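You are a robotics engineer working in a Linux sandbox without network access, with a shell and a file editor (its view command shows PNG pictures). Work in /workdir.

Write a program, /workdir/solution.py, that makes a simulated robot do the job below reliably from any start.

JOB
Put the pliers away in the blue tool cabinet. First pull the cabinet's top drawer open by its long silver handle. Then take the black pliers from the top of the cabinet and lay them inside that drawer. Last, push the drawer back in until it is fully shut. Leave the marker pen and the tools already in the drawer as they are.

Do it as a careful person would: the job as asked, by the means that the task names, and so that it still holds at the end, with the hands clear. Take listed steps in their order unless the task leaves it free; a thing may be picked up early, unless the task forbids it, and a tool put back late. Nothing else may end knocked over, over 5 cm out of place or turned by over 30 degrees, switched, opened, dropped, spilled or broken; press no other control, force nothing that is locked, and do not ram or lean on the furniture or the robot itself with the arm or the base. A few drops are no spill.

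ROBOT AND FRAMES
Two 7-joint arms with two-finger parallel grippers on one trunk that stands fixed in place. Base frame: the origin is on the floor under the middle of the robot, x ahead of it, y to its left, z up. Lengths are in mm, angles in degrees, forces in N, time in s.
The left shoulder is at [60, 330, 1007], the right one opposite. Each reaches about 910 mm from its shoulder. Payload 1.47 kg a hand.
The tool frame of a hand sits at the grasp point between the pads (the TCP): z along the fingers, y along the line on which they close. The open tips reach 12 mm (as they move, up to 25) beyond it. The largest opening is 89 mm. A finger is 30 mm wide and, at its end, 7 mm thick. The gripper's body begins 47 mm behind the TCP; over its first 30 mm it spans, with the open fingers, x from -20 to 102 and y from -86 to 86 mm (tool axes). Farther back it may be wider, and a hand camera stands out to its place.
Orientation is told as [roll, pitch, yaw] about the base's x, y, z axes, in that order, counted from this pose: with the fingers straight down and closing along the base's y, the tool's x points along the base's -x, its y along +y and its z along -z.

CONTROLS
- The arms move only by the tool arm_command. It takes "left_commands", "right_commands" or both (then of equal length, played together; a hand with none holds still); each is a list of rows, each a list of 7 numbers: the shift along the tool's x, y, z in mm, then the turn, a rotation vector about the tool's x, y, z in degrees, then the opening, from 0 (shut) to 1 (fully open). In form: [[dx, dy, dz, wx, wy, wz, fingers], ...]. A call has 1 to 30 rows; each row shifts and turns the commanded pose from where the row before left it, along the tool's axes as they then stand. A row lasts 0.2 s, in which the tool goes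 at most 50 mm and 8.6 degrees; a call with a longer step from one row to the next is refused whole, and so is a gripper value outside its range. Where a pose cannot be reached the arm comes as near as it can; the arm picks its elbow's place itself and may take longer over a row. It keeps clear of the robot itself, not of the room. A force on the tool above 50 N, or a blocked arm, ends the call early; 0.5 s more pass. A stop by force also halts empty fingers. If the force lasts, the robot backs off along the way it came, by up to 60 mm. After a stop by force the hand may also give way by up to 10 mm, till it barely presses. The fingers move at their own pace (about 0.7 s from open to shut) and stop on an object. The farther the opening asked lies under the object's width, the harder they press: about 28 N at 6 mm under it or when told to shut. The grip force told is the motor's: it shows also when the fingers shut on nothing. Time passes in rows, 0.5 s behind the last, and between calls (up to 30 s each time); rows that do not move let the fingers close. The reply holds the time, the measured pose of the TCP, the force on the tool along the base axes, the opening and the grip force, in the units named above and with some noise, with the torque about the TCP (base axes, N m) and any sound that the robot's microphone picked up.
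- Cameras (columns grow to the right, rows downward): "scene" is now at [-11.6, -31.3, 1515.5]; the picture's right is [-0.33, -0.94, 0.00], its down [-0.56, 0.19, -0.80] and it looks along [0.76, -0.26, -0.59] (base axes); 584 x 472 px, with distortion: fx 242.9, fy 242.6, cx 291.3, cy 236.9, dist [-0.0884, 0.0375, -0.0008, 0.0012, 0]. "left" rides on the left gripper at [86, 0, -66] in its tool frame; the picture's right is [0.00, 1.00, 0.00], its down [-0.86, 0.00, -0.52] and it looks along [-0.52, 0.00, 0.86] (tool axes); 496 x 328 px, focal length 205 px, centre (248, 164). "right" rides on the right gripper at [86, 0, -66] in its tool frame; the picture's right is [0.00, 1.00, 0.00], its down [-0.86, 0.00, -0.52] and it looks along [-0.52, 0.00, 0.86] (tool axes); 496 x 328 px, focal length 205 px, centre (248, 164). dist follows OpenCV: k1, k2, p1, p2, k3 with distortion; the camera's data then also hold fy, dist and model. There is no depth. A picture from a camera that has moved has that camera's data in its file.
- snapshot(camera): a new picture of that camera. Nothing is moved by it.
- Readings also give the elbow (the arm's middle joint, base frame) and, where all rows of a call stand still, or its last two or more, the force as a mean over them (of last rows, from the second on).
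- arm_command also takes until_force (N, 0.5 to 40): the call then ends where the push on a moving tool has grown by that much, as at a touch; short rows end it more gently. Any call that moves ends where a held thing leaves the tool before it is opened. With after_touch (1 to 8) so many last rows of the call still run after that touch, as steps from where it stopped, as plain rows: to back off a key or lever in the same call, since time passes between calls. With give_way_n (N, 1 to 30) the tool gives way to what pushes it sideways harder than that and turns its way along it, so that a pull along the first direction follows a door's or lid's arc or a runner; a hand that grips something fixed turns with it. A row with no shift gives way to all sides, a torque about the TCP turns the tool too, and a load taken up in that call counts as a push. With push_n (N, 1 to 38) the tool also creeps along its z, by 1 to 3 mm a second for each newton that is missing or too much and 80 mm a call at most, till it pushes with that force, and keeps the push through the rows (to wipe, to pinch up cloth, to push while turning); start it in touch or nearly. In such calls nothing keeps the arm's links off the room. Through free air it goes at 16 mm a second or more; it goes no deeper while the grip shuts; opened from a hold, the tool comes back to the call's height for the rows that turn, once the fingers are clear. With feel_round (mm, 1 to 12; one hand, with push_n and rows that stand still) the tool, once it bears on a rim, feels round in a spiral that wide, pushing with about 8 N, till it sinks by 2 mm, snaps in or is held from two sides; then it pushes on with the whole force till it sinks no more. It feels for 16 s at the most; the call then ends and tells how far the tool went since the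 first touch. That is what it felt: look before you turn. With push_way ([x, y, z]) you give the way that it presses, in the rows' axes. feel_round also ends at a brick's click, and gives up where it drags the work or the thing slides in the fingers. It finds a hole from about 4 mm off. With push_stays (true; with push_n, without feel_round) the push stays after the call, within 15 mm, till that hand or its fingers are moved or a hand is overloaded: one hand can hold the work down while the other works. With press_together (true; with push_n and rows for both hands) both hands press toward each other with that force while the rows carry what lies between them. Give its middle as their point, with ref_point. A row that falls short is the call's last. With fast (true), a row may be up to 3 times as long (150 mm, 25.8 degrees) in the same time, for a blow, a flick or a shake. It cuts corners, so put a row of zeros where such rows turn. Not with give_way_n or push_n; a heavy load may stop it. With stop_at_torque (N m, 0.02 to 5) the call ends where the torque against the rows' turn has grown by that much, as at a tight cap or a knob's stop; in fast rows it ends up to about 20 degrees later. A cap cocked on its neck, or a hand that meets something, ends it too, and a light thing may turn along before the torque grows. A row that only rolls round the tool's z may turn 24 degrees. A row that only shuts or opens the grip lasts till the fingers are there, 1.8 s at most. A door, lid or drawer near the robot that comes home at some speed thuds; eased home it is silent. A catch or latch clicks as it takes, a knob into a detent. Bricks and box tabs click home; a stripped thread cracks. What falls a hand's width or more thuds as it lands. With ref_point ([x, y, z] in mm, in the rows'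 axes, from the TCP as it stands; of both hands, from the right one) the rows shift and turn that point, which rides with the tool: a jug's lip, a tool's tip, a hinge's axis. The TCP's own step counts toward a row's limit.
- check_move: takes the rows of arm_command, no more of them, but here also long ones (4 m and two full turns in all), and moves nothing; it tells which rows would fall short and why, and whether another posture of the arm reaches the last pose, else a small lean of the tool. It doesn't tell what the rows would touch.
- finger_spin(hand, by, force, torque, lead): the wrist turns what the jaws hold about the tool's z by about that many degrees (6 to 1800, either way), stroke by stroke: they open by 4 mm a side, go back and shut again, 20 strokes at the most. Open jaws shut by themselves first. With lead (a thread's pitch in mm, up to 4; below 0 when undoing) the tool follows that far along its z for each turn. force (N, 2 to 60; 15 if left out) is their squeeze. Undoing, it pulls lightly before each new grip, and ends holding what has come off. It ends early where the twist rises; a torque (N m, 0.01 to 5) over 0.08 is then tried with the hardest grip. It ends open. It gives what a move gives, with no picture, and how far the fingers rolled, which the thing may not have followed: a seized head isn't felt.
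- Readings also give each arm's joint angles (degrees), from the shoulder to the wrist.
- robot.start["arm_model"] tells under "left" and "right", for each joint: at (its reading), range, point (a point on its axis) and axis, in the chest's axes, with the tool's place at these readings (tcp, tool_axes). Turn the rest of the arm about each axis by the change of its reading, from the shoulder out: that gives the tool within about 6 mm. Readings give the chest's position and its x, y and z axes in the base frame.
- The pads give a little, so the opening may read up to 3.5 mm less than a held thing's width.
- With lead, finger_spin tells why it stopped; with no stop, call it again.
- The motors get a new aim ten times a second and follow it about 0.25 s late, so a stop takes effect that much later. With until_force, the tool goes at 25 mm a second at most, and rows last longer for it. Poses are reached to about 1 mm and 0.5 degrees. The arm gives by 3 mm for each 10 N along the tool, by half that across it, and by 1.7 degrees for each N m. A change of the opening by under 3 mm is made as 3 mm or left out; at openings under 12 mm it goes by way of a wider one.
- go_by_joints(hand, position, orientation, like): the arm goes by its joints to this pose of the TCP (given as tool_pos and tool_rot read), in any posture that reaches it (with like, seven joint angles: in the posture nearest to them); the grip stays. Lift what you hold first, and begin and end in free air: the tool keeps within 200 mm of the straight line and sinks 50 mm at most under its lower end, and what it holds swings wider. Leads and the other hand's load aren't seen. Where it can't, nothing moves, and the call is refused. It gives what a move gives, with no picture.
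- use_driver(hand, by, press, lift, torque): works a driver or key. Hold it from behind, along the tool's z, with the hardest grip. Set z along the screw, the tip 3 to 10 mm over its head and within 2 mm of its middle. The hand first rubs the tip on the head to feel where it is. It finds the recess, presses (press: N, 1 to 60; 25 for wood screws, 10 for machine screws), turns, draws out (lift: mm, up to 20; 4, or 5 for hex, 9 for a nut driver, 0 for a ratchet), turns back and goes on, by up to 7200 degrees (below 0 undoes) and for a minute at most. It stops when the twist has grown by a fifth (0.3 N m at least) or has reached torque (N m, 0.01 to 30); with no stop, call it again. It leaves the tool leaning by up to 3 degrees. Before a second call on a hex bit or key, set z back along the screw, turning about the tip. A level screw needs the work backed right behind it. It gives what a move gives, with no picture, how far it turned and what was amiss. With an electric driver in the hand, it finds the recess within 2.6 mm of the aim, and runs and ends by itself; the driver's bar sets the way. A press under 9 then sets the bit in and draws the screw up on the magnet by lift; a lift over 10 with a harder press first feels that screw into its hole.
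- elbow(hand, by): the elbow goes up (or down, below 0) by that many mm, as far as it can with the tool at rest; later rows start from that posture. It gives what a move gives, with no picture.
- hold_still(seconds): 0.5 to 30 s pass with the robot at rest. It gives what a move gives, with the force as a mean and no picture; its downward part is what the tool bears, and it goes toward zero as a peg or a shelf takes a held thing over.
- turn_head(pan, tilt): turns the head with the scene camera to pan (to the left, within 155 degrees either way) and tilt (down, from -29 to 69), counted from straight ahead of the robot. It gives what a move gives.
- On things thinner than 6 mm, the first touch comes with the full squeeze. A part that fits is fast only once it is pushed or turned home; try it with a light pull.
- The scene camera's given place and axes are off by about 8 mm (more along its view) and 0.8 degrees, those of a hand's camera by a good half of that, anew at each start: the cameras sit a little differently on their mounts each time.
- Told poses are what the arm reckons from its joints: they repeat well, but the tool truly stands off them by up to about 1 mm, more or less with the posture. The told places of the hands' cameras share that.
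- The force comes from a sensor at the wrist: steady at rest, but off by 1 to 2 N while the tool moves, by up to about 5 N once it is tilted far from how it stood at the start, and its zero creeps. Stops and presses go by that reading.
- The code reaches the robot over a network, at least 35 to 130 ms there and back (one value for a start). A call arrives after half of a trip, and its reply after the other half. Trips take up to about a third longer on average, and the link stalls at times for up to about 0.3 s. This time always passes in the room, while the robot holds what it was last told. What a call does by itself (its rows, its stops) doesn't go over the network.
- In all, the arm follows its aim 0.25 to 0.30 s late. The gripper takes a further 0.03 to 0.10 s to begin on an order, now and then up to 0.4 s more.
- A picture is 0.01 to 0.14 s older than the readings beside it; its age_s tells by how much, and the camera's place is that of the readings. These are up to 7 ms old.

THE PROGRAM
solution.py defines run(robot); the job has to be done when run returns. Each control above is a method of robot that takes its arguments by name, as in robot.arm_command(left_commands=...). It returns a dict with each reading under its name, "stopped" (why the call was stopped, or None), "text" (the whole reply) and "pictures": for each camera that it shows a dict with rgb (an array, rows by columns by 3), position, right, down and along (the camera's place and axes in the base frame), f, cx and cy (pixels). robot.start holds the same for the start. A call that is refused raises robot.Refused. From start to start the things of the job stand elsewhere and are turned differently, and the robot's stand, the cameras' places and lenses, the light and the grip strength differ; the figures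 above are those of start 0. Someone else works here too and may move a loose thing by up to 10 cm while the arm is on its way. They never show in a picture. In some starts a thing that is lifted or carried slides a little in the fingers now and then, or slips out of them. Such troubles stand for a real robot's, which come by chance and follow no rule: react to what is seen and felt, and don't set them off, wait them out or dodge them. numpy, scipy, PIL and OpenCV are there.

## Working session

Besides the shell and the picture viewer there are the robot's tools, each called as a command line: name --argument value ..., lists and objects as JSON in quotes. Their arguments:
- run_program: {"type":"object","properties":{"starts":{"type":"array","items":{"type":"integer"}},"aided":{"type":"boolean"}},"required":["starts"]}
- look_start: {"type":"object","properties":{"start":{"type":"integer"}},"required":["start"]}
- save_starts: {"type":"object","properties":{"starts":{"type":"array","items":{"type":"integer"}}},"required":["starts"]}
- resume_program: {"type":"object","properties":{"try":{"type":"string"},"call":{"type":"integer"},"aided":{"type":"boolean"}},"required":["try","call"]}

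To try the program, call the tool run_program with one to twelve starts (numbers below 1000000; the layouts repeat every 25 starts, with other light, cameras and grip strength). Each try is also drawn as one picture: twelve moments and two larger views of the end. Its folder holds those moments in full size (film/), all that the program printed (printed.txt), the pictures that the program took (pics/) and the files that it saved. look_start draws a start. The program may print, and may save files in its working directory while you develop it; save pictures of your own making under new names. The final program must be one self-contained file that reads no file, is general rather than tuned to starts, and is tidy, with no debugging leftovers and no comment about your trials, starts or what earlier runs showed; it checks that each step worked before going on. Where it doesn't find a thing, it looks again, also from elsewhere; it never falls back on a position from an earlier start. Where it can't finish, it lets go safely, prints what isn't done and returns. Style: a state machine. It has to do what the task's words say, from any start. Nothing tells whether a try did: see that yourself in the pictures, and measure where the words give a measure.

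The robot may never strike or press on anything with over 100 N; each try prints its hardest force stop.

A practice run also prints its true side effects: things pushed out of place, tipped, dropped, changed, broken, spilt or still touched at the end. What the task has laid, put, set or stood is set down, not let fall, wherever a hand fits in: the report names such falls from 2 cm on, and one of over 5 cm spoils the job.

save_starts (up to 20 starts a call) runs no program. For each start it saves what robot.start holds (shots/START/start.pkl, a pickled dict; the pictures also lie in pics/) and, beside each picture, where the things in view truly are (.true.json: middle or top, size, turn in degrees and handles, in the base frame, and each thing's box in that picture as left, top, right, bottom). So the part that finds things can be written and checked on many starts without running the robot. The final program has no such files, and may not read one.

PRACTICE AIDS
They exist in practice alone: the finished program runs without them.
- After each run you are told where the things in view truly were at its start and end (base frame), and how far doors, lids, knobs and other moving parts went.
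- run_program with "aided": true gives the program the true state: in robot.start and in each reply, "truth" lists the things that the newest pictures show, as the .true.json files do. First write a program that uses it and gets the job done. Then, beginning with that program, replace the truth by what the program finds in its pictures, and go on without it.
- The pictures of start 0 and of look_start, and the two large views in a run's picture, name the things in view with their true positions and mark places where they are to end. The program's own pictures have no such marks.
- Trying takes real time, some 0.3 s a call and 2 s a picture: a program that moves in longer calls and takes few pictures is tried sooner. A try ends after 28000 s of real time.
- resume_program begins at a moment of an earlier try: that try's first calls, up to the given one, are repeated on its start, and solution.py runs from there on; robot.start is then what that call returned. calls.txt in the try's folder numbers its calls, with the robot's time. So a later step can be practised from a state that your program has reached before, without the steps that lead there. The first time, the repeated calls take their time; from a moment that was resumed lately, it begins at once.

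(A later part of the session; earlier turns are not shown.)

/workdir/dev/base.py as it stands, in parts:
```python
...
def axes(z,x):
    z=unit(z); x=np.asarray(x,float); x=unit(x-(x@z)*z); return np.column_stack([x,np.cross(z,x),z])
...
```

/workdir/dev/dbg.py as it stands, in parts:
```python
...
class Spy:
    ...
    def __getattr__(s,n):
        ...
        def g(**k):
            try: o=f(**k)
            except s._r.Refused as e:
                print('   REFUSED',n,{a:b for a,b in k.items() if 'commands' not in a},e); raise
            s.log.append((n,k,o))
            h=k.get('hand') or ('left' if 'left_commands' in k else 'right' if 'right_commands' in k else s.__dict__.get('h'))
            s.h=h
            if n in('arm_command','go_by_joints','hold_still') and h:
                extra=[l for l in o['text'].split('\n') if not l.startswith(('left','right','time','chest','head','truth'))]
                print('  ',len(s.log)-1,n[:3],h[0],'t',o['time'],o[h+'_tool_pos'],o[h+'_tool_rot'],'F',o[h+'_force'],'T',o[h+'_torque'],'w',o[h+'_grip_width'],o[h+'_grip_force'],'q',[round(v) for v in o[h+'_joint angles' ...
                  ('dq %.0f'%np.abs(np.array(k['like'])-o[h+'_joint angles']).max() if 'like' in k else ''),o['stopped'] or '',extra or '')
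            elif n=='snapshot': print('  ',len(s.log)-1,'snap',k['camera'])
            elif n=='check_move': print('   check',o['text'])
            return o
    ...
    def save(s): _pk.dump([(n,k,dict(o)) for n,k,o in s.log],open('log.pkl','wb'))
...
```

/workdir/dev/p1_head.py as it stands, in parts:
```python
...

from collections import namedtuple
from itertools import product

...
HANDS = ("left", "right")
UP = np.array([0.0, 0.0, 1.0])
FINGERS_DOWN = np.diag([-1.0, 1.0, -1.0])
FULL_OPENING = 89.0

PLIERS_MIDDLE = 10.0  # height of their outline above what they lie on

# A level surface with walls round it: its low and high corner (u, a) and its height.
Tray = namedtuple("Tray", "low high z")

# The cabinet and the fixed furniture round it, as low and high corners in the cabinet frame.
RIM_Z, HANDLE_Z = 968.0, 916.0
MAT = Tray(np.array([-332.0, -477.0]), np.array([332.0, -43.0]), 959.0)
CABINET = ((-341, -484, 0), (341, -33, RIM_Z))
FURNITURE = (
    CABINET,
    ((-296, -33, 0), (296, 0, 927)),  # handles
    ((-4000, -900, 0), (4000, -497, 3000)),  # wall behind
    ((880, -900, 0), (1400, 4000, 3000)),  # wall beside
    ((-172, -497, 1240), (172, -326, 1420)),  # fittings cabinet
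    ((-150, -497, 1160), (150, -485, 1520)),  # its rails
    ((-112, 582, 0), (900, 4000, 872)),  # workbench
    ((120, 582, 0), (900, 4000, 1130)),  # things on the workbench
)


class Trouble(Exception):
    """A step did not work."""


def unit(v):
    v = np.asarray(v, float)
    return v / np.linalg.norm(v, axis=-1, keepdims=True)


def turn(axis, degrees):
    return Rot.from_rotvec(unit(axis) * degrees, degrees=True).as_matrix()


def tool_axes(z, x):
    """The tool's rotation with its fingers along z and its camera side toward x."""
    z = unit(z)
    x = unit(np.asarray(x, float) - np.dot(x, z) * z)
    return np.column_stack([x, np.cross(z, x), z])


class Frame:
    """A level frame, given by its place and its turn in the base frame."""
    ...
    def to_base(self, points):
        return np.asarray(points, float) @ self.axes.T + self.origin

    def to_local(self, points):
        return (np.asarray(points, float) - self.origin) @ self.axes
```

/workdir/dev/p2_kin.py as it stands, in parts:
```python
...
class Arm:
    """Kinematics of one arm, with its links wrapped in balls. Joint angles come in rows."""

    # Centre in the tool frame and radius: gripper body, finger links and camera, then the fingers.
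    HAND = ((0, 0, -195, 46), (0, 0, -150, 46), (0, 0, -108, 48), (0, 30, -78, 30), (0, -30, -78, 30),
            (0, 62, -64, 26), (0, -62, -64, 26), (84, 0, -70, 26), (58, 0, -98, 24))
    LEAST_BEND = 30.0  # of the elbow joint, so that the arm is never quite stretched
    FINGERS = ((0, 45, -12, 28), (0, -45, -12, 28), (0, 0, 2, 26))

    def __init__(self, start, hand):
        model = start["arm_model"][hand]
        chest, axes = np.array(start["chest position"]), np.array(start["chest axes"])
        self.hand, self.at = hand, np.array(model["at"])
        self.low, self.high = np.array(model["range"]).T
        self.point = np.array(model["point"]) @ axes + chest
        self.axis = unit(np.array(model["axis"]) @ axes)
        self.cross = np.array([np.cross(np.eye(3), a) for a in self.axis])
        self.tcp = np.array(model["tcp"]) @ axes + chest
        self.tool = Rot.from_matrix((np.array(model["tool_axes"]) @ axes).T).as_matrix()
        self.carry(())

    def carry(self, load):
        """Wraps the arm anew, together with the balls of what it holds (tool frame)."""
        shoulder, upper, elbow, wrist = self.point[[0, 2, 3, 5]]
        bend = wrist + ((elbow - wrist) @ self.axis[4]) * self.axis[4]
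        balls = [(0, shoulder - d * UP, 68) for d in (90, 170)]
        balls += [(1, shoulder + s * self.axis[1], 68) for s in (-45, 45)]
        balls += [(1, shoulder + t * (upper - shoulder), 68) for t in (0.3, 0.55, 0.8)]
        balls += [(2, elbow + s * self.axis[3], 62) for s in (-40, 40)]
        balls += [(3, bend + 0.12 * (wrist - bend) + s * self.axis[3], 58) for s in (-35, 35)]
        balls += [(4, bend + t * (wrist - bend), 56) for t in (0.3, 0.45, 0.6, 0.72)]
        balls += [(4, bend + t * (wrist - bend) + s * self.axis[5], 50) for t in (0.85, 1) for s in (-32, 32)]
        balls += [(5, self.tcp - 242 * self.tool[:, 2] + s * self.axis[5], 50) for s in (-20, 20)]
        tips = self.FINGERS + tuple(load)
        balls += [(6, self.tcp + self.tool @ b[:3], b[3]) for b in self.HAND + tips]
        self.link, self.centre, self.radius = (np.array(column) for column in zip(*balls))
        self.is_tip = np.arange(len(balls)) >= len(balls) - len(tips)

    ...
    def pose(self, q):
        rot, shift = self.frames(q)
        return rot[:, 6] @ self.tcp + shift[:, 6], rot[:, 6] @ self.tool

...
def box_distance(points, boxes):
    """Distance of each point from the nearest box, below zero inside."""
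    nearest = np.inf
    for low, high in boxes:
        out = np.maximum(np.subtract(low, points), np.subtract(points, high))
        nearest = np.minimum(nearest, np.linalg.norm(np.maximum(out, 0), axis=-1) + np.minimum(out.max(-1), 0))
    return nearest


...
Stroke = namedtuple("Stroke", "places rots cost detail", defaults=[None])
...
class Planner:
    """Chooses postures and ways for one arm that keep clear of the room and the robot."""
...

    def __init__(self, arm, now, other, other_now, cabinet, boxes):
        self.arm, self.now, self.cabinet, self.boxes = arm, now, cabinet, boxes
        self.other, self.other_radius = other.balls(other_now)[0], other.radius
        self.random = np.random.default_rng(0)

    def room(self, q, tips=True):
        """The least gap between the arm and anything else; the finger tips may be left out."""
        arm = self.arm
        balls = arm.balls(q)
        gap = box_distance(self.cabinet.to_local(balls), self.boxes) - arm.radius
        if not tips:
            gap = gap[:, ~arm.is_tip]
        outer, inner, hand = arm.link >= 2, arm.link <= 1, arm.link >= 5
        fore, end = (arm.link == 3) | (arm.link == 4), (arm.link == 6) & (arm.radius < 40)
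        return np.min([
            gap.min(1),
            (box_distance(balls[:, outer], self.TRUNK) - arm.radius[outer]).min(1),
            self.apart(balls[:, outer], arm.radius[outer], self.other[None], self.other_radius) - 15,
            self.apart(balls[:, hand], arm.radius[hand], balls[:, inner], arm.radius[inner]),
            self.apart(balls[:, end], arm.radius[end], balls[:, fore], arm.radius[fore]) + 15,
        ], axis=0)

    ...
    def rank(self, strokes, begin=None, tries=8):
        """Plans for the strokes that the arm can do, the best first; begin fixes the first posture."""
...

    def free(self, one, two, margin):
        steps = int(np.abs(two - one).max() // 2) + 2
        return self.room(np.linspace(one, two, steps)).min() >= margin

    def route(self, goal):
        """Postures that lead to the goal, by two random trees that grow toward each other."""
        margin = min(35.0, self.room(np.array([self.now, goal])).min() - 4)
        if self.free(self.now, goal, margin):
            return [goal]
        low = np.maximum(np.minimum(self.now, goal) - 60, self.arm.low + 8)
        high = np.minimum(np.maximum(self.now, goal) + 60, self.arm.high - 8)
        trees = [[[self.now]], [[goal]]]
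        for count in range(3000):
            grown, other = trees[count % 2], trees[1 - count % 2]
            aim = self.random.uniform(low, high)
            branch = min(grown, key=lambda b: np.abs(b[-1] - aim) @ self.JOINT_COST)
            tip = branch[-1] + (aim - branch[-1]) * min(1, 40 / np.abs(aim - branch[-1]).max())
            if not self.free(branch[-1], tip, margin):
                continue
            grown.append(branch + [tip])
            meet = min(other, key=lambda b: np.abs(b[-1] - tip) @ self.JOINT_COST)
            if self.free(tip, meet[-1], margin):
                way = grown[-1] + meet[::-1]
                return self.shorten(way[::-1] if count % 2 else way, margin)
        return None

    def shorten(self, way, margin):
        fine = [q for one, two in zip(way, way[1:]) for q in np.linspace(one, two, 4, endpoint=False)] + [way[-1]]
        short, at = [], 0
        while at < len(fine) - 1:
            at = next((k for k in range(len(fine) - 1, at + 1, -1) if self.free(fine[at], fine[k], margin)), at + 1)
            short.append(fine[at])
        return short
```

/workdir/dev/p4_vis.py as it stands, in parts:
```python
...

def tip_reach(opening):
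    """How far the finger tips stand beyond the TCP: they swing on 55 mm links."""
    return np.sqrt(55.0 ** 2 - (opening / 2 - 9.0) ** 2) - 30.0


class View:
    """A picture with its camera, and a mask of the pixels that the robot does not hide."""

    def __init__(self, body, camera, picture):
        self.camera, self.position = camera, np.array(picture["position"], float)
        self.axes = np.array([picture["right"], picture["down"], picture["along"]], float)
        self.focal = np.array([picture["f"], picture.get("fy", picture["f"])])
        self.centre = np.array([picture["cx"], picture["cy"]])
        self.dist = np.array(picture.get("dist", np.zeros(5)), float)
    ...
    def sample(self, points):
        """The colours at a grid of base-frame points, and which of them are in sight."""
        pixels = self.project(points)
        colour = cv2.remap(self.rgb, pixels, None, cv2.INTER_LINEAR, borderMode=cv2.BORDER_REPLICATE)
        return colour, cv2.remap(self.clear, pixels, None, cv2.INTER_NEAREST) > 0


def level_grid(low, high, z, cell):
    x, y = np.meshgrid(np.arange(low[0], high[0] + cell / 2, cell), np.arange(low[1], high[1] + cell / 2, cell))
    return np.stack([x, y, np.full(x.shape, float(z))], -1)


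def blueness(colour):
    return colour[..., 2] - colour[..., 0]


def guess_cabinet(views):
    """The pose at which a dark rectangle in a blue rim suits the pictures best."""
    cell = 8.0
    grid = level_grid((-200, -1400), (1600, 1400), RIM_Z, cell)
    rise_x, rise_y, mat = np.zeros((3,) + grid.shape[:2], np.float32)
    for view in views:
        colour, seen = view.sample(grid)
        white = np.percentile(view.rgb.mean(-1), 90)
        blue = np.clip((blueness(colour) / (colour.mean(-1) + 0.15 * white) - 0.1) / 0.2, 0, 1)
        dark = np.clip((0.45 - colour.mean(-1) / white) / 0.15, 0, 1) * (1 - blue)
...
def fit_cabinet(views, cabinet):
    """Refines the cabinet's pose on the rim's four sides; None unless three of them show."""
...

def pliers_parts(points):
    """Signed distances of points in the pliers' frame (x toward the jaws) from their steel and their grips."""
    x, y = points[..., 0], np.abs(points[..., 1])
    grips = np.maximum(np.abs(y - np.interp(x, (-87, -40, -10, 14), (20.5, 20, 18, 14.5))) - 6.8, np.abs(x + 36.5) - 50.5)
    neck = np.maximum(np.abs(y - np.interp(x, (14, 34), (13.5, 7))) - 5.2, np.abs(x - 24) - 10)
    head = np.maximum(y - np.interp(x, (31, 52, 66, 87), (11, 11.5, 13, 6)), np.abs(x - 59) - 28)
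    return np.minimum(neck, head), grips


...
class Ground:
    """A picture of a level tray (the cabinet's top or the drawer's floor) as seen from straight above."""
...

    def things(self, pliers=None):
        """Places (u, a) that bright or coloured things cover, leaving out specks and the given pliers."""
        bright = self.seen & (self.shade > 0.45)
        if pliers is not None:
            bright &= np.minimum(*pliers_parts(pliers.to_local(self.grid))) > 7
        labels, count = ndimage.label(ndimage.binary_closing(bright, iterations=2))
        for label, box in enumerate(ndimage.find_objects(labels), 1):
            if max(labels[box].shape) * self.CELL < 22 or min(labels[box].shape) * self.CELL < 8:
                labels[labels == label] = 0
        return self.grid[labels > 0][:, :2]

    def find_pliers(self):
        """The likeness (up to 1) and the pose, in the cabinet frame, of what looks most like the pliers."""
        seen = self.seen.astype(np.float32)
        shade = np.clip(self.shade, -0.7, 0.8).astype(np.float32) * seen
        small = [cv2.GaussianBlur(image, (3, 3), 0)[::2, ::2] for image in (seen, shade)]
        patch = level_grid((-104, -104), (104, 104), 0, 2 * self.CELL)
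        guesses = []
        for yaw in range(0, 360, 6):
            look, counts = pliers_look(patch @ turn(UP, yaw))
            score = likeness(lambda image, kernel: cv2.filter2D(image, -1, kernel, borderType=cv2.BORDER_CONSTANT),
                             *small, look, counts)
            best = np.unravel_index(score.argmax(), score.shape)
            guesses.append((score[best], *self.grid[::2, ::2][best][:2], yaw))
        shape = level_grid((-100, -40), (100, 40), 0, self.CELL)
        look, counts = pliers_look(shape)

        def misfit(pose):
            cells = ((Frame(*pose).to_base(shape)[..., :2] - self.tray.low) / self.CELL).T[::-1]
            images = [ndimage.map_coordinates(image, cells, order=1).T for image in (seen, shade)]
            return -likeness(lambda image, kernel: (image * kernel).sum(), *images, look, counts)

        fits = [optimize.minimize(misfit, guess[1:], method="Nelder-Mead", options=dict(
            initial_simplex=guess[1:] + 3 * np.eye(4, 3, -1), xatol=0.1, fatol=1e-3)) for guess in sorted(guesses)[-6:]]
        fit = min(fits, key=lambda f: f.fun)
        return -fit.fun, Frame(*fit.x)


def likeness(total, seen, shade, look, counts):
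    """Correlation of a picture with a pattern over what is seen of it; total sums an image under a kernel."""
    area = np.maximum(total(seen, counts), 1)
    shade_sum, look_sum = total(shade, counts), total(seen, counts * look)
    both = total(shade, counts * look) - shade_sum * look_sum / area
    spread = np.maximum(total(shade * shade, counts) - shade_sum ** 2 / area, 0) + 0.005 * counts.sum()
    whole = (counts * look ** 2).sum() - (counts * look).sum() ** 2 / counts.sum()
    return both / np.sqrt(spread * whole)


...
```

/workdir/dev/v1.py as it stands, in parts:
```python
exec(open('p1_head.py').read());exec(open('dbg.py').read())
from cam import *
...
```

```bash
cd /workdir/dev; python3 - <<'E'
s=open('p1_head.py').read()
i=s.index('PLIERS_MIDDLE');j=s.index('class Trouble')
s=s[:i]+'''PLIERS_MIDDLE = 10.0  # height of their outline above what they lie on

# A level surface with a wall round it: low and high corner (u, a), height, and height of the wall.
Tray = namedtuple("Tray", "low high z wall")

# The build of the cabinet and the fixed furniture round it; boxes are low and high corners.
RIM_Z, HANDLE_Z, DRAWER_TOP_Z = 968.0, 916.0, 928.0
HANDLE_DEPTH, FRONT_DEPTH = 31.0, 52.0  # from the handle's face to the outside and inside of the drawer's front
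MAT = Tray(np.array([-332.0, -477.0]), np.array([332.0, -43.0]), 959.0, 10.0)
CABINET = ((-341, -484, 0), (341, -33, RIM_Z))
FITTINGS_CABINET = ((-172, -497, 1240), (172, -326, 1420))
FURNITURE = (
    CABINET,
    FITTINGS_CABINET,
    ((-150, -497, 1160), (150, -485, 1520)),  # its rails
    ((-332, -477, 0), (332, -43, 978)),  # things on the mat
    ((-296, -33, 0), (296, 0, 835)),  # lower handles
    ((-4000, -900, 0), (4000, -497, 3000)),  # wall behind
    ((880, -900, 0), (1400, 4000, 3000)),  # wall beside
    ((-112, 582, 0), (900, 4000, 872)),  # workbench
    ((120, 582, 0), (900, 4000, 1130)),  # things on the workbench
)


def drawer_floor(out):
    """The part of the floor that shows when the top drawer stands out that far."""
    return Tray(np.array([-300.0, -32.0]), np.array([300.0, out - FRONT_DEPTH]), 852.0, 80.0)


def drawer_walls(out):
    front = ((-322, out - FRONT_DEPTH, 835), (322, out, DRAWER_TOP_Z))
    return (front, ((-314, -60, 835), (-300, out - 31, 918)), ((300, -60, 835), (314, out - 31, 918)))


def obstacles(out):
    return FURNITURE + drawer_walls(out) + (((-314, -60, 835), (314, out - 31, 868)),)


'''+s[j:]
open('p1_head.py','w').write(s)

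s=open('p2_kin.py').read()
s=s.replace('''        self.carry(())

    def carry(self, load):
        """Wraps the arm anew, together with the balls of what it holds (tool frame)."""
''','')
s=s.replace('''        tips = self.FINGERS + tuple(load)
        balls += [(6, self.tcp + self.tool @ b[:3], b[3]) for b in self.HAND + tips]
''','''        balls += [(6, self.tcp + self.tool @ b[:3], b[3]) for b in self.HAND + self.FINGERS]
''').replace("len(balls) - len(tips)","len(balls) - len(self.FINGERS)")
s=s.replace('''        if not tips:
            gap = gap[:, ~arm.is_tip]
''','''        gap = gap[:, arm.moves & (tips | ~arm.is_tip)]
''').replace('''        self.is_tip =''','''        self.moves = np.linalg.norm(self.centre - shoulder, axis=1) * (self.link > 0) > 60
        self.is_tip =''')
i=s.index('    def free(')
s=s[:i]+'''    def route(self, goal):
        """Postures that lead to the goal, wide of everything except near the two ends; None if there are none."""
        ends = np.array([self.now, goal])
        room_at_ends = self.room(ends) - 4
        for widening in (0.7, 0.1):
            def free(one, two):
                q = np.linspace(one, two, int(np.abs(two - one).max() // 2) + 2)
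                need = (room_at_ends + widening * np.abs(q[:, None] - ends).max(-1)).min(1)
                return (self.room(q) >= np.minimum(need, 35)).all()

            way = [self.now, goal] if free(self.now, goal) else self.search(goal, free)
            if way:
                return self.shorten(way, free)
        return None

    def search(self, goal, free):
        """Grows two random trees toward each other."""
        low = np.maximum(np.minimum(self.now, goal) - 60, self.arm.low + 8)
        high = np.minimum(np.maximum(self.now, goal) + 60, self.arm.high - 8)
        low[3] = max(low[3], Arm.LEAST_BEND + 5)
        trees = [[[self.now]], [[goal]]]
        for count in range(1500):
            grown, other = trees[count % 2], trees[1 - count % 2]
            aim = self.random.uniform(low, high)
            branch = min(grown, key=lambda b: np.abs(b[-1] - aim) @ self.JOINT_COST)
            tip = branch[-1] + (aim - branch[-1]) * min(1, 35 / np.abs(aim - branch[-1]).max())
            if not free(branch[-1], tip):
                continue
            grown.append(branch + [tip])
            meet = min(other, key=lambda b: np.abs(b[-1] - tip) @ self.JOINT_COST)
            if free(tip, meet[-1]):
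                way = grown[-1] + meet[::-1]
                return way[::-1] if count % 2 else way
        return None

    @staticmethod
    def shorten(way, free):
        fine = [q for one, two in zip(way, way[1:]) for q in np.linspace(one, two, 4, endpoint=False)] + [way[-1]]
        short, at = [], 0
        while at < len(fine) - 1:
            at = next((k for k in range(len(fine) - 1, at + 1, -1) if free(fine[at], fine[k])), at + 1)
            short.append(fine[at])
        return short


'''
s=s.replace('''other_now, cabinet, boxes):
        self.arm, self.now, self.cabinet, self.boxes = arm, now, cabinet, boxes
''','''other_now, cabinet, boxes, random):
        self.arm, self.now, self.cabinet, self.boxes, self.random = arm, now, cabinet, boxes, random
''').replace('''        self.random = np.random.default_rng(0)
''','')
s=s.replace("    nearest = np.inf\n","    nearest = np.full(points.shape[:-1], np.inf)\n")
open('p2_kin.py','w').write(s)

s=open('p4_vis.py').read()
i=s.index('def tip_reach');j=s.index('class View')
s=s[:i]+s[j:]
i=s.index('    def things(');j=s.index('    def find_pliers')
s=s[:i]+'''    def things(self, pliers=None):
        """The cells that things cover, leaving out specks of paint and the given pliers."""
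        marked = self.seen & (self.shade > 0.4)
        if pliers is not None:
            marked &= np.minimum(*pliers_parts(pliers.to_local(self.grid))) > 7
        labels, _ = ndimage.label(ndimage.binary_closing(marked, iterations=2) | marked)
        sizes = [np.array(labels[box].shape) * self.CELL for box in ndimage.find_objects(labels)]
        return np.array([False] + [size.max() >= 24 and size.min() >= 8 for size in sizes])[labels]

'''+s[j:]
s=s.replace('''def likeness(''','''class Clutter:
    """Tells how much room there is among the things in a tray."""

    HEIGHT = 24.0

    def __init__(self, tray, covered):
        self.tray, self.covered = tray, covered
        self.distance = ndimage.distance_transform_edt(~covered) * Ground.CELL if covered.any() else covered + 1e3

    def gap(self, points):
        """The least level gap of each set of points (u, a, height above the tray) to the things and the wall."""
        flat, height = points[..., :2], points[..., 2]
        cells = np.moveaxis((flat - self.tray.low) / Ground.CELL, -1, 0)[::-1]
        things = ndimage.map_coordinates(self.distance, cells, order=0, mode="nearest")
        wall = np.minimum(flat - self.tray.low, self.tray.high - flat).min(-1)
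        return np.minimum(np.where(height < self.HEIGHT, things, np.inf),
                          np.where(height < self.tray.wall + 3, wall, np.inf)).min(-1)


def likeness(''')
s=s.replace('''def pliers_parts(''','''def measure_drawer(view, cabinet, about):
    """How far the top drawer stands out, from the blue top edge of its front; None if that does not show."""
    grid = level_grid((-270, max(about - 130, 0)), (270, max(about + 10, 60)), DRAWER_TOP_Z, 2.0)
    colour, seen = view.sample(cabinet.to_base(grid))
    blue = np.array([np.median(row[ok]) if ok.sum() > 40 else 0.0 for row, ok in zip(blueness(colour), seen)])
    ridge = -ndimage.gaussian_filter1d(blue, 4.0, order=2, mode="nearest") * 16
    return grid[ridge.argmax(), 0, 1] + (HANDLE_DEPTH + FRONT_DEPTH) / 2 if ridge.max() > 4 else None


def pliers_parts(''')
open('p4_vis.py','w').write(s)
E
cat > p3_body.py <<'E'
# ------------------------------------------------------------------ the robot


def tip_reach(opening):
    """How far the finger tips stand beyond the TCP: they swing on 55 mm links."""
    return np.sqrt(55.0 ** 2 - (opening / 2 - 9.0) ** 2) - 30.0


def finger_points(opening):
    """Points on the outline of both fingers, in the tool frame."""
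    return np.array([(x, side * (opening / 2 + outer * (7 + back / 8)), tip_reach(opening) - back)
                     for x, side, outer, back in product((-15, 0, 15), (-1, 1), (0, 1), (0, 10, 22, 40))])


def lead(rot, opening, way):
    """How far the fingers stand ahead of the TCP in a direction."""
    return (finger_points(opening) @ rot.T @ way).max()


class Body:
    """The robot's controls in terms of base-frame poses, with its newest readings."""

    def __init__(self, robot):
        self.robot, self.reading = robot, robot.start
        self.arms = {hand: Arm(robot.start, hand) for hand in HANDS}
        self.opening = {hand: self.width(hand) for hand in HANDS}

    def position(self, hand):
        return np.array(self.reading[hand + "_tool_pos"])

    def rotation(self, hand):
        return Rot.from_euler("xyz", self.reading[hand + "_tool_rot"], degrees=True).as_matrix() @ FINGERS_DOWN

    def joints(self, hand):
        return np.array(self.reading[hand + "_joint angles"])

    def width(self, hand):
        return self.reading[hand + "_grip_width"]

    def view(self, camera):
        return View(self, camera, self.robot.snapshot(camera=camera)["pictures"][camera])

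    def turn_head(self, pan, tilt):
        self.reading = self.robot.turn_head(pan=float(pan), tilt=float(tilt))

    def play(self, hand, rows, **options):
        """Runs rows of shift and turn; gives why they were stopped, or None."""
        fingers = float(np.clip(self.opening[hand] / FULL_OPENING, 0, 1))
        rows = [[*map(float, row), fingers] for row in rows]
        for first in range(0, len(rows), 30):
            self.reading = self.robot.arm_command(**{hand + "_commands": rows[first:first + 30]}, **options)
            if self.reading["stopped"]:
                return self.reading["stopped"]
        return None

    def shift(self, hand, by, rot=None, speed=100.0, **options):
        """Shifts the tool along a straight line, turning it to rot; gives why it was stopped, or None."""
        now = self.rotation(hand)
        twist = np.zeros(3) if rot is None else Rot.from_matrix(now.T @ rot).as_rotvec(degrees=True)
        count = int(max(np.linalg.norm(by) / (0.2 * speed), np.linalg.norm(twist) / 5)) + 1
        rows = []
        for _ in range(count):
            rows.append([*(now.T @ by / count), *(twist / count)])
            now = now @ Rot.from_rotvec(twist / count, degrees=True).as_matrix()
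        return self.play(hand, rows, **options)

    def line(self, hand, goal, rot=None, **options):
        """Moves a tool that touches nothing straight to a pose."""
        return self.shift(hand, goal - self.position(hand), rot, **options)

    def grip(self, hand, opening):
        """Sets the fingers' opening; gives the width at which they came to rest."""
        if abs(opening - self.opening[hand]) > 1:
            self.opening[hand] = opening
            self.play(hand, np.zeros((2, 6)))
        return self.width(hand)

    def follow(self, hand, route):
        """Goes through postures in hops short enough to keep to the way; False if the arm left it."""
        for goal in route:
            start = self.joints(hand)
            hops = int((np.abs(goal - start) * Planner.JOINT_COST).max() // 30) + 1
            for q in np.linspace(start, goal, hops + 1)[1:]:
                pos, rot = self.arms[hand].pose(q)
                angles = Rot.from_matrix(rot[0] @ FINGERS_DOWN).as_euler("xyz", degrees=True)
                try:
                    self.reading = self.robot.go_by_joints(
                        hand=hand, position=pos[0].tolist(), orientation=angles.tolist(), like=q.tolist())
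                except self.robot.Refused:
                    return False
                if self.reading["stopped"] or np.abs(self.joints(hand) - q).max() > 20:
                    return False
        return True


E
cat > p5_task.py <<'E'
# ------------------------------------------------------------------ ways to do each move

HAND_CAMERA = np.array([86.0, 0.0, -66.0])
HAND_SIGHT = (-0.34, 0.0, 0.94)  # a line of sight, in the tool frame, well clear of the fingers
TIP_GAP = 1.0  # between the finger tips and what the pliers lie on
LIFT = 38.0
PLIERS_OUTLINE = np.array([(x, side * y, 5.0) for side in (-1, 1) for x, y in (
    (-87, 27), (-87, 8), (-62, 27), (-40, 27), (-40, 8), (-15, 25), (14, 21), (35, 12), (62, 13), (87, 6))])
# Where to pinch the pliers: place along them, width there, leans to the side that the fingers allow, cost.
PINCHES = ((-25, 51, (0, -4, 4), 0.0), (-48, 54, (0, -4, 4), 0.6), (-68, 54, (0,), 2.0), (50, 23, (0, -9, 9), 1.5))

# The tool's pose in the pliers' frame, the width that it holds and the opening with which it comes.
Grasp = namedtuple("Grasp", "place rot width opening")
Sighting = namedtuple("Sighting", "pliers clutter")


def rest_strokes(arm, bearings):
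    """Poses close by the arm's own shoulder, rather to the outside."""
    outward = np.sign(arm.point[0][1])
    return [Stroke([arm.point[0] + turn(UP, outward * bearing) @ (250, 0, 200)], turn(UP, yaw) @ FINGERS_DOWN, -bearing / 30)
            for bearing, yaw in product(bearings, range(0, 360, 60))]


def view_strokes(target, distance, used):
    """Poses from which a hand's camera looks down on the target, away from the places used before."""
    strokes = []
    for scale, lean, bearing, roll in product((1.0, 0.82), (8, 28, 45), range(0, 360, 45), range(0, 360, 90)):
        out = turn(UP, bearing)[:, 0]
        along = turn(np.cross(out, UP), lean) @ -UP
        rot = turn(along, roll) @ tool_axes(along, out) @ tool_axes(HAND_SIGHT, (1, 0, 0)).T
        eye = target - scale * distance * along
        cost = lean / 10 + 5 * (1 - scale) + sum(4.0 for place in used if np.linalg.norm(eye - place) < 90)
        strokes.append(Stroke([eye - rot @ HAND_CAMERA], rot, cost))
    return strokes


def handle_strokes(cabinet, tips, liked_u):
    """Level strokes at the handle, the fingers closing up and down, that take their tips through these a."""
    strokes = []
    for u, side, (yaw, pitch) in product(range(-240, 121, 40), (-1, 1), ((0, 0), (-18, 0), (18, 0), (0, 12))):
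        rot = turn(UP, yaw) @ turn(cabinet.u, pitch) @ tool_axes(-cabinet.a, side * cabinet.u)
        back = lead(rot, 20, -cabinet.a)
        places = cabinet.to_base([(u, a + back, HANDLE_Z) for a in tips])
        strokes.append(Stroke(places, rot, abs(u - liked_u) / 150 + abs(yaw) / 7 + pitch / 3))
    return strokes


def tool_pose(cabinet, pliers, z, grasp):
    """The tool's pose in the base frame when it holds pliers that lie at height z."""
    return cabinet.to_base(pliers.to_base(grasp.place) + z * UP), cabinet.axes @ pliers.axes @ grasp.rot


def sweep(grasp):
    """The fingers, open and half shut, in the pliers' frame."""
    openings = (grasp.opening, (grasp.opening + grasp.width) / 2)
    return np.vstack([finger_points(opening) for opening in openings]) @ grasp.rot.T + grasp.place


def grasp_strokes(cabinet, pliers, clutter, pinches=PINCHES):
    """Strokes that come down on the pliers and lift them. The hand leans along them, so both tips get low."""
    strokes = []
    for (along, width, rolls, cost), side, tilt in product(pinches, (0, 180), range(-24, 57, 8)):
        for roll in rolls:
            rot = turn((1, 0, 0), roll) @ turn(UP, side) @ turn((0, 1, 0), tilt) @ FINGERS_DOWN
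            tip = rot @ (15 * np.clip(tilt / 25, -1, 1) * -1, 0, tip_reach(width))
            place = np.array([along - tip[0], -tip[1], TIP_GAP + lead(rot, width, -UP)])
            options = []
            for spare in (28, 16):
                grasp = Grasp(place, rot, width, width + spare)
                coming = np.vstack([sweep(grasp) + step * (UP - rot[:, 2]) for step in (0, 8)])
                gap = clutter.gap(pliers.to_base(coming))
                options.append((max(0, 10 - gap) / 3 + (28 - spare) / 12, gap, grasp))
            tight, gap, grasp = min(options, key=lambda option: option[0])
            if gap < 2:
                continue
            pos, tool = tool_pose(cabinet, pliers, clutter.tray.z, grasp)
            for hover, low in ((45, 0.0), (28, 0.6)):
                places = [pos + hover * (UP - tool[:, 2]), pos, pos + LIFT * UP]
                strokes.append(Stroke(places, tool, cost + tight + low + (tilt / 40) ** 2 + abs(roll) / 5, grasp))
    return strokes


def nudges(pliers):
    """Pushes across the pliers: where they touch, their shift, and about where the pliers end."""
    for (along, half), side, length in product(((60, 13), (0, 23), (-60, 27)), (-1, 1), (40, 70)):
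        share = length / (1 + (along / 45) ** 2)
        yaw = -side * np.degrees(np.arctan(share * along / 45 ** 2))
        after = Frame(*pliers.to_base((0, -side * share, 0))[:2], pliers.yaw + yaw)
        yield pliers.to_base((along, side * half, 0)), -side * length * pliers.a, after


def nudge_strokes(cabinet, clutter, contact, push):
    """Strokes that set the shut fingers down beside the contact and draw them along the push."""
    strokes = []
    for bearing, tilt in product(range(0, 360, 30), (-20, 0, 20, 32, 42)):
        rot = turn(UP, bearing) @ turn((0, 1, 0), tilt) @ FINGERS_DOWN
        height = 2.5 + lead(rot, 0, -UP)
        fingers = finger_points(0) @ rot.T + height * UP
        low = fingers[fingers[:, 2] < 16]
        middle = low.mean(0) * (1, 1, 0)
        start = contact - middle - unit(push) * (12 + ((low - middle) @ unit(push)).max())
        end = start + push + 12 * unit(push)
        if clutter.gap(np.vstack([fingers + place for place in np.linspace(start, end, 6)])) > 6:
            places = np.array([start + 50 * UP, start, end, end + 50 * UP]) + (clutter.tray.z + height) * UP
            strokes.append(Stroke(cabinet.to_base(places), cabinet.axes @ rot, (tilt / 35) ** 2))
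    return strokes


def lay_strokes(cabinet, pliers, z, grasp, clutter):
    """Strokes that carry the pliers, held at height z, level to a free spot of a tray and down."""
    tray = clutter.tray
    pos, rot = tool_pose(cabinet, pliers, z, grasp)
    spots = level_grid(tray.low + 40, tray.high - 40, 0, 25.0).reshape(-1, 3)
    outline = np.vstack([PLIERS_OUTLINE, sweep(grasp._replace(opening=grasp.width + 16))])
    strokes = []
    for yaw in range(-160, 161, 20) if z > tray.z + tray.wall else (-20, 0, 20):
        gaps = clutter.gap(outline @ turn(UP, pliers.yaw + yaw).T + spots[:, None])
        for spot, gap in zip(spots[gaps > 14], gaps[gaps > 14]):
            laid = Frame(*spot[:2], pliers.yaw + yaw)
            end, tool = tool_pose(cabinet, laid, tray.z, grasp)
            strokes.append(Stroke([pos, end + (z - tray.z) * UP, end], [rot, tool, tool], max(0, 45 - gap) / 10, laid))
    return sorted(strokes, key=lambda stroke: stroke.cost)[:700]


# ------------------------------------------------------------------ the job


class State(Enum):
    LOCATE = "find the cabinet"
    OPEN = "pull the drawer open"
    INSPECT = "look into the drawer"
    FIND = "find the pliers"
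    NUDGE = "draw the pliers within reach"
    PICK = "take the pliers"
    LAY = "lay the pliers in the drawer"
    CHECK = "see that the pliers lie in the drawer"
    SHUT = "push the drawer shut"
    FINISH = "take the hands away"
    DONE = "done"


class Job:
    """The state machine. Each state's method gives the next state or raises Trouble."""

    MOST_VISITS = {State.FIND: 16, State.PICK: 14, State.LAY: 9, State.CHECK: 6, State.NUDGE: 5}
    SURE, LIKELY = 0.72, 0.55  # likeness that counts as the pliers anywhere, and where they are expected

    def __init__(self, robot):
        self.body = Body(robot)
        self.random = np.random.default_rng(0)
        self.cabinet = None
        self.views = [View(self.body, camera, picture) for camera, picture in robot.start["pictures"].items()]
        self.rests = {hand: self.body.joints(hand) for hand in HANDS}
        self.hand = None  # the arm at work; the other one rests
        self.out = 0.0  # how far the drawer stands out
        self.felt_u = None  # where along it the shut handle was touched
        self.inside = None  # the clutter in the drawer
        self.seen = None  # the newest sighting of the pliers
        self.grasp = None  # set while they are held
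        self.opened = self.laid = self.shut = False
        self.visits = Counter()

    def run(self):
        steps = {State.LOCATE: self.locate, State.OPEN: self.open_drawer, State.INSPECT: self.inspect,
                 State.FIND: self.find, State.NUDGE: self.nudge, State.PICK: self.pick, State.LAY: self.lay,
                 State.CHECK: self.check, State.SHUT: self.shut_drawer, State.FINISH: self.finish}
        state = State.LOCATE
        while state is not State.DONE:
            self.visits[state] += 1
            if self.visits[state] > self.MOST_VISITS.get(state, 4):
                print(f"Could not {state.value}.")
                state = State.DONE if state is State.FINISH else State.FINISH
                continue
            try:
                state = steps[state]()
            except (Trouble, self.body.robot.Refused) as trouble:
                print(f"Trying to {state.value}: {trouble}.")
                state = self.after_trouble(state)
        done = ((State.OPEN, self.opened), (State.LAY, self.laid), (State.SHUT, self.shut))
        undone = [step.value for step, is_done in done if not is_done]
        print("Not done: " + "; ".join(undone) + "." if undone else "The pliers are in the drawer and it is shut.")

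    def after_trouble(self, state):
        if state in (State.NUDGE, State.PICK, State.LAY, State.CHECK):
            return State.LAY if self.holds() else State.FIND
        return state

    # ---- moving

    def planner(self, hand, other_rests=False):
        other = HANDS[1 - HANDS.index(hand)]
        posture = self.rests[other] if other_rests else self.body.joints(other)
        room = (self.cabinet, obstacles(self.out)) if self.cabinet else (Frame(0, 0, 0), ())
        return Planner(self.body.arms[hand], self.body.joints(hand), self.body.arms[other], posture, *room, self.random)

    def plans(self, strokes):
        """The plans of both arms for these strokes, the best first."""
        plans = []
        for hand, arm in self.body.arms.items():
            near = [s for s in strokes if np.linalg.norm(s.places - arm.point[0], axis=1).max() < Arm.REACH]
            plans += self.planner(hand, other_rests=True).rank(near)
        return sorted(plans, key=lambda plan: plan.cost + 0.5 * (plan.hand != self.hand))

    def travel(self, hand, goal):
        """Brings an arm through free air to a posture; False if it does not get there."""
        for _ in range(3):
            route = self.planner(hand).route(goal)
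            if route is None:
                return False
            if self.body.follow(hand, route):
                return True
        return False

    def rest(self, hand):
        if np.abs(self.body.joints(hand) - self.rests[hand]).max() > 20 and not self.travel(hand, self.rests[hand]):
            self.choose_rests()
            raise Trouble(f"the {hand} arm found no way to its rest")

    def choose_rests(self):
        for hand, arm in self.body.arms.items():
            plans = self.planner(hand).rank(rest_strokes(arm, (-15, 0, 20, 40, 60) if self.cabinet else (0,)))
            if plans:
                self.rests[hand] = plans[0].path[0]

    def begin(self, plans):
        """Goes to the beginning of the best plan that there is a way to, and gives that plan."""
        for plan in plans[:4]:
            self.rest(HANDS[1 - HANDS.index(plan.hand)])
            self.hand = plan.hand
            if self.travel(plan.hand, plan.path[0]):
                return plan
        raise Trouble("no arm gets there")

    def look(self, target, distance, used):
        """A hand's picture of a point of the cabinet frame, from a place that is then added to the used ones."""
        self.begin(self.plans(view_strokes(self.cabinet.to_base(target), distance, used)))
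        self.body.grip(self.hand, FULL_OPENING)
        view = self.body.view(self.hand)
        used.append(view.position)
        return view

    def tool(self):
        """The place of the working hand in the cabinet frame."""
        return self.cabinet.to_local(self.body.position(self.hand))

    # ---- the cabinet and its drawer

    def locate(self):
        self.cabinet = fit_cabinet(self.views, guess_cabinet(self.views))
        if self.cabinet is None:
            self.look_around()
            self.cabinet = fit_cabinet(self.views, guess_cabinet(self.views))
        if self.cabinet is None:
            raise Trouble("its top does not show")
        self.choose_rests()
        view = self.look((-40, -220, MAT.z), 390, [view.position for view in self.views])
        self.views.append(view)
        if fit_cabinet([view], self.cabinet) is None:
            raise Trouble("its rim does not show from close by")
        self.cabinet = fit_cabinet(self.views, self.cabinet) or self.cabinet
        self.sight(view, MAT)
        return State.OPEN

    def look_around(self):
        """Takes the arms out of the way and adds pictures, each time farther to the sides."""
        self.choose_rests()
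        for hand in HANDS:
            self.rest(hand)
        self.views += [self.body.view(hand) for hand in HANDS]
        for side in (-1, 1):
            self.body.turn_head(side * 22 * self.visits[State.LOCATE], 40)
            self.views.append(self.body.view("scene"))

    def tips_a(self):
        """How far the finger tips stand in front of where the shut handle is."""
        return self.tool()[1] - lead(self.body.rotation(self.hand), self.body.width(self.hand), -self.cabinet.a)

    def feel_handle(self, about, within):
        """Touches the handle's face with the shut fingers and gives its a."""
        body, hand, out = self.body, self.hand, self.cabinet.a
        body.grip(hand, 0)
        touched = (body.shift(hand, (about + within - self.tips_a()) * out, until_force=4)
                   or body.shift(hand, -2 * within * out, speed=12, until_force=4))
        face = self.tips_a()
        body.shift(hand, (12 if touched else 2 * within + 20) * out)
        if not touched or abs(face - about) > within + 2:
            raise Trouble("the handle is not felt where it was seen")
        return face

    def widest_opening(self):
        """How far the drawer may come out without coming close to the arms' feet."""
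        feet = self.cabinet.to_local([arm.point[0] - 90 * UP for arm in self.body.arms.values()])
        return next((out for out in range(310, 200, -10) if box_distance(feet, drawer_walls(out)).min() > 115), 200)

    def open_drawer(self):
        body, plans = self.body, []
        for less in (0, 35, 70):
            goal = self.widest_opening() - less
            tips = (self.out + 45, self.out - 26, goal - 26, goal + 45)
            plans += [plan._replace(cost=plan.cost + less / 14) for plan in self.plans(handle_strokes(self.cabinet, tips, 0))
                      if self.clear_of_drawer(plan, goal)]
        stroke = self.begin(sorted(plans, key=lambda plan: plan.cost)).stroke
        hand, pull = self.hand, (stroke.places[2] - stroke.places[1]) @ self.cabinet.a + self.out
        body.line(hand, stroke.places[0], stroke.rots)
        if self.felt_u is None:
            face = self.feel_handle(0, 18)
            self.cabinet, self.felt_u = Frame(*self.cabinet.to_base((0, face, 0))[:2], self.cabinet.yaw), self.tool()[0]
        else:
            self.out = max(0.0, self.feel_handle(self.out, 34))
        out = self.cabinet.a
        try:
            body.grip(hand, 55)
            depth = self.out - HANDLE_DEPTH + 4 + lead(stroke.rots, 22, -out)
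            body.line(hand, self.cabinet.to_base((self.tool()[0], depth, HANDLE_Z)), stroke.rots, until_force=6)
            if not 17 < body.grip(hand, 0) < 33:
                raise Trouble("the fingers did not shut on the handle")
            before, gripped = self.out, self.tool()[1]
            body.shift(hand, 20 * out, speed=20) or body.shift(hand, (pull - before - 20) * out, speed=60, give_way_n=6)
            self.out = max(0.0, before + self.tool()[1] - gripped)
            if body.width(hand) < 15:
                self.out = max(0.0, self.out - 45)
                raise Trouble("the handle slipped out of the fingers")
        finally:
            body.grip(hand, 55)
            body.shift(hand, 70 * out)
        if self.out < pull - 40:
            raise Trouble("it stuck on the way")
        return State.INSPECT

    def clear_of_drawer(self, plan, out):
        """Whether the arm ends its plan clear of a drawer that stands out that far."""
        planner = self.planner(plan.hand, other_rests=True)
        planner.boxes = obstacles(out)
        return planner.room(plan.path[-3:], tips=False).min() > 0

    def ground(self, view, tray):
        return Ground(view, self.cabinet, tray, (FITTINGS_CABINET,) if tray is MAT else (CABINET,) + drawer_walls(self.out))

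    def inspect(self):
        used, views, measured = [], [], None
        for u in (-60, -180, 80):
            views.append(self.look((u, self.out / 2 - 30, drawer_floor(self.out).z), 420, used))
            measured = measured or measure_drawer(views[-1], self.cabinet, self.out)
            if measured is None:
                continue
            if abs(measured - self.out) > 10:
                self.out = measured
            if self.out < 180:
                return State.OPEN
            grounds = [self.ground(view, drawer_floor(self.out)) for view in views]
            unseen = ~np.any([ground.seen for ground in grounds], axis=0)
            self.inside = Clutter(grounds[0].tray, unseen | np.any([ground.things() for ground in grounds], axis=0))
            if unseen.mean() < 0.15:
                break
        if measured is None:
            raise Trouble("its front does not show")
        self.opened = True
        return State.FIND

    def shut_drawer(self):
        body, out = self.body, self.cabinet.a
        was, self.out = self.out, 0.0
        plans = self.plans(handle_strokes(self.cabinet, (was + 50, 0, 50), self.felt_u))
        self.out = was
        stroke = self.begin([plan for plan in plans if self.clear_of_drawer(plan._replace(path=plan.path[:2]), was)]).stroke
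        hand = self.hand
        body.grip(hand, 0)
        body.line(hand, stroke.places[0], stroke.rots)
        if not body.line(hand, stroke.places[1] + 12 * out, stroke.rots, until_force=38):
            body.shift(hand, -(self.tips_a() + 14) * out, speed=10, until_force=22 if self.visits[State.SHUT] == 1 else 38)
        self.out = max(0.0, self.tips_a())
        body.shift(hand, 20 * out, speed=40)
        if self.out < 3:
            self.out = max(0.0, self.feel_handle(0, 10))
        body.shift(hand, 40 * out)
        if self.out >= 2.5:
            raise Trouble(f"it still stands out by {self.out:.0f} mm")
        self.shut = True
        return State.FINISH

    # ---- the pliers

    def sight(self, view, tray, expected=None):
        """Looks for the pliers in a tray and notes them if they show."""
        ground = self.ground(view, tray)
        score, pliers = ground.find_pliers()
        if score < (self.LIKELY if expected and pliers.near(expected, 22, 12) else self.SURE):
            return False
        self.seen = Sighting(pliers, Clutter(tray, ground.things(pliers)))
        return True

    def holds(self):
        """Whether the pliers are in the working hand."""
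        if self.grasp and self.body.width(self.hand) < 8:
            self.grasp = None
        return self.grasp is not None

    def find(self):
        self.laid, floor, used = False, self.inside.tray, []
        middle = (floor.low[1] + floor.high[1]) / 2
        looks = [((0, -230, MAT.z), 380), ((-60, middle, floor.z), 380)]
        looks += [((u, a, MAT.z), 260) for u, a in ((-170, -170), (170, -170), (150, -350), (-150, -350))]
        looks += [((u, middle, floor.z), 300) for u in (-170, 150)]
        if self.seen:
            looks.insert(0, (self.seen.pliers.origin + self.seen.clutter.tray.z * UP, 300))
        for target, distance in looks:
            try:
                view = self.look(target, distance, used)
            except Trouble:
                continue
            if self.sight(view, MAT) or self.sight(view, floor):
                return State.PICK
        self.visits[State.FIND] += 7
        raise Trouble("they show neither on the cabinet nor in the drawer")

    def lay_plans(self, hand, posture, pliers, z, grasp):
        strokes = lay_strokes(self.cabinet, pliers, z, grasp, self.inside)
        return self.planner(hand, other_rests=True).rank(strokes, begin=posture)

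    def pick_plans(self):
        """Plans to take the pliers such that they can then be laid in the drawer, the best first."""
        pliers, clutter = self.seen
        plans, tried = [], []
        for plan in self.plans(grasp_strokes(self.cabinet, pliers, clutter)):
            if any(plan.hand == other.hand and np.abs(plan.path[-1] - other.path[-1]).max() < 15 for other in tried):
                continue
            tried.append(plan)
            lays = self.lay_plans(plan.hand, plan.path[-1], pliers, clutter.tray.z + LIFT, plan.stroke.detail)
            if lays:
                plans.append(plan._replace(cost=plan.cost + lays[0].cost))
            if len(plans) == 4 or len(tried) == 16 or (lays and lays[0].cost < 1.5):
                break
        return sorted(plans, key=lambda plan: plan.cost)

    def nudge(self):
        body, (pliers, clutter) = self.body, self.seen
        options = []
        for contact, push, after in nudges(pliers):
            way = np.linspace(pliers.to_base(PLIERS_OUTLINE), after.to_base(PLIERS_OUTLINE), 5)
            gaps = clutter.gap(way)
            if gaps[1:].min() < min(gaps[0] - 6, 12):
                continue
            plans = self.plans(nudge_strokes(self.cabinet, clutter, contact, push))
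            if plans:
                then = self.plans(grasp_strokes(self.cabinet, after, clutter, [p[:2] + ((0,),) + p[3:] for p in PINCHES]))
                far = min(np.linalg.norm(self.cabinet.to_base(after.origin)[:2] - arm.point[0][:2]) for arm in body.arms.values())
                options.append(plans[0]._replace(cost=0.4 * plans[0].cost + (then[0].cost if then else far / 20)))
        stroke = self.begin(sorted(options, key=lambda plan: plan.cost)).stroke
        hand, (above, start, end, _) = self.hand, stroke.places
        body.grip(hand, FULL_OPENING)
        if self.sight(body.view(hand), clutter.tray, pliers) and not self.seen.pliers.near(pliers, 22, 12):
            return State.PICK
        body.grip(hand, 0)
        slip = self.cabinet.axes @ (self.seen.pliers.origin - pliers.origin)
        body.line(hand, above + slip, stroke.rots)
        if not body.line(hand, start + slip, until_force=5):
            body.shift(hand, end - start, until_force=10)
            body.shift(hand, 8 * unit(start - end))
        body.shift(hand, (above[2] - body.position(hand)[2]) * UP)
        return State.FIND

    def pick(self):
        body, (planned, clutter) = self.body, self.seen
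        plans = self.pick_plans()
        if not plans:
            return State.NUDGE if clutter.tray is MAT else State.CHECK
        stroke = self.begin(plans).stroke
        hand, grasp, z = self.hand, stroke.detail, clutter.tray.z
        body.grip(hand, FULL_OPENING)
        if not self.sight(body.view(hand), clutter.tray, planned):
            raise Trouble("they are no longer where they were")
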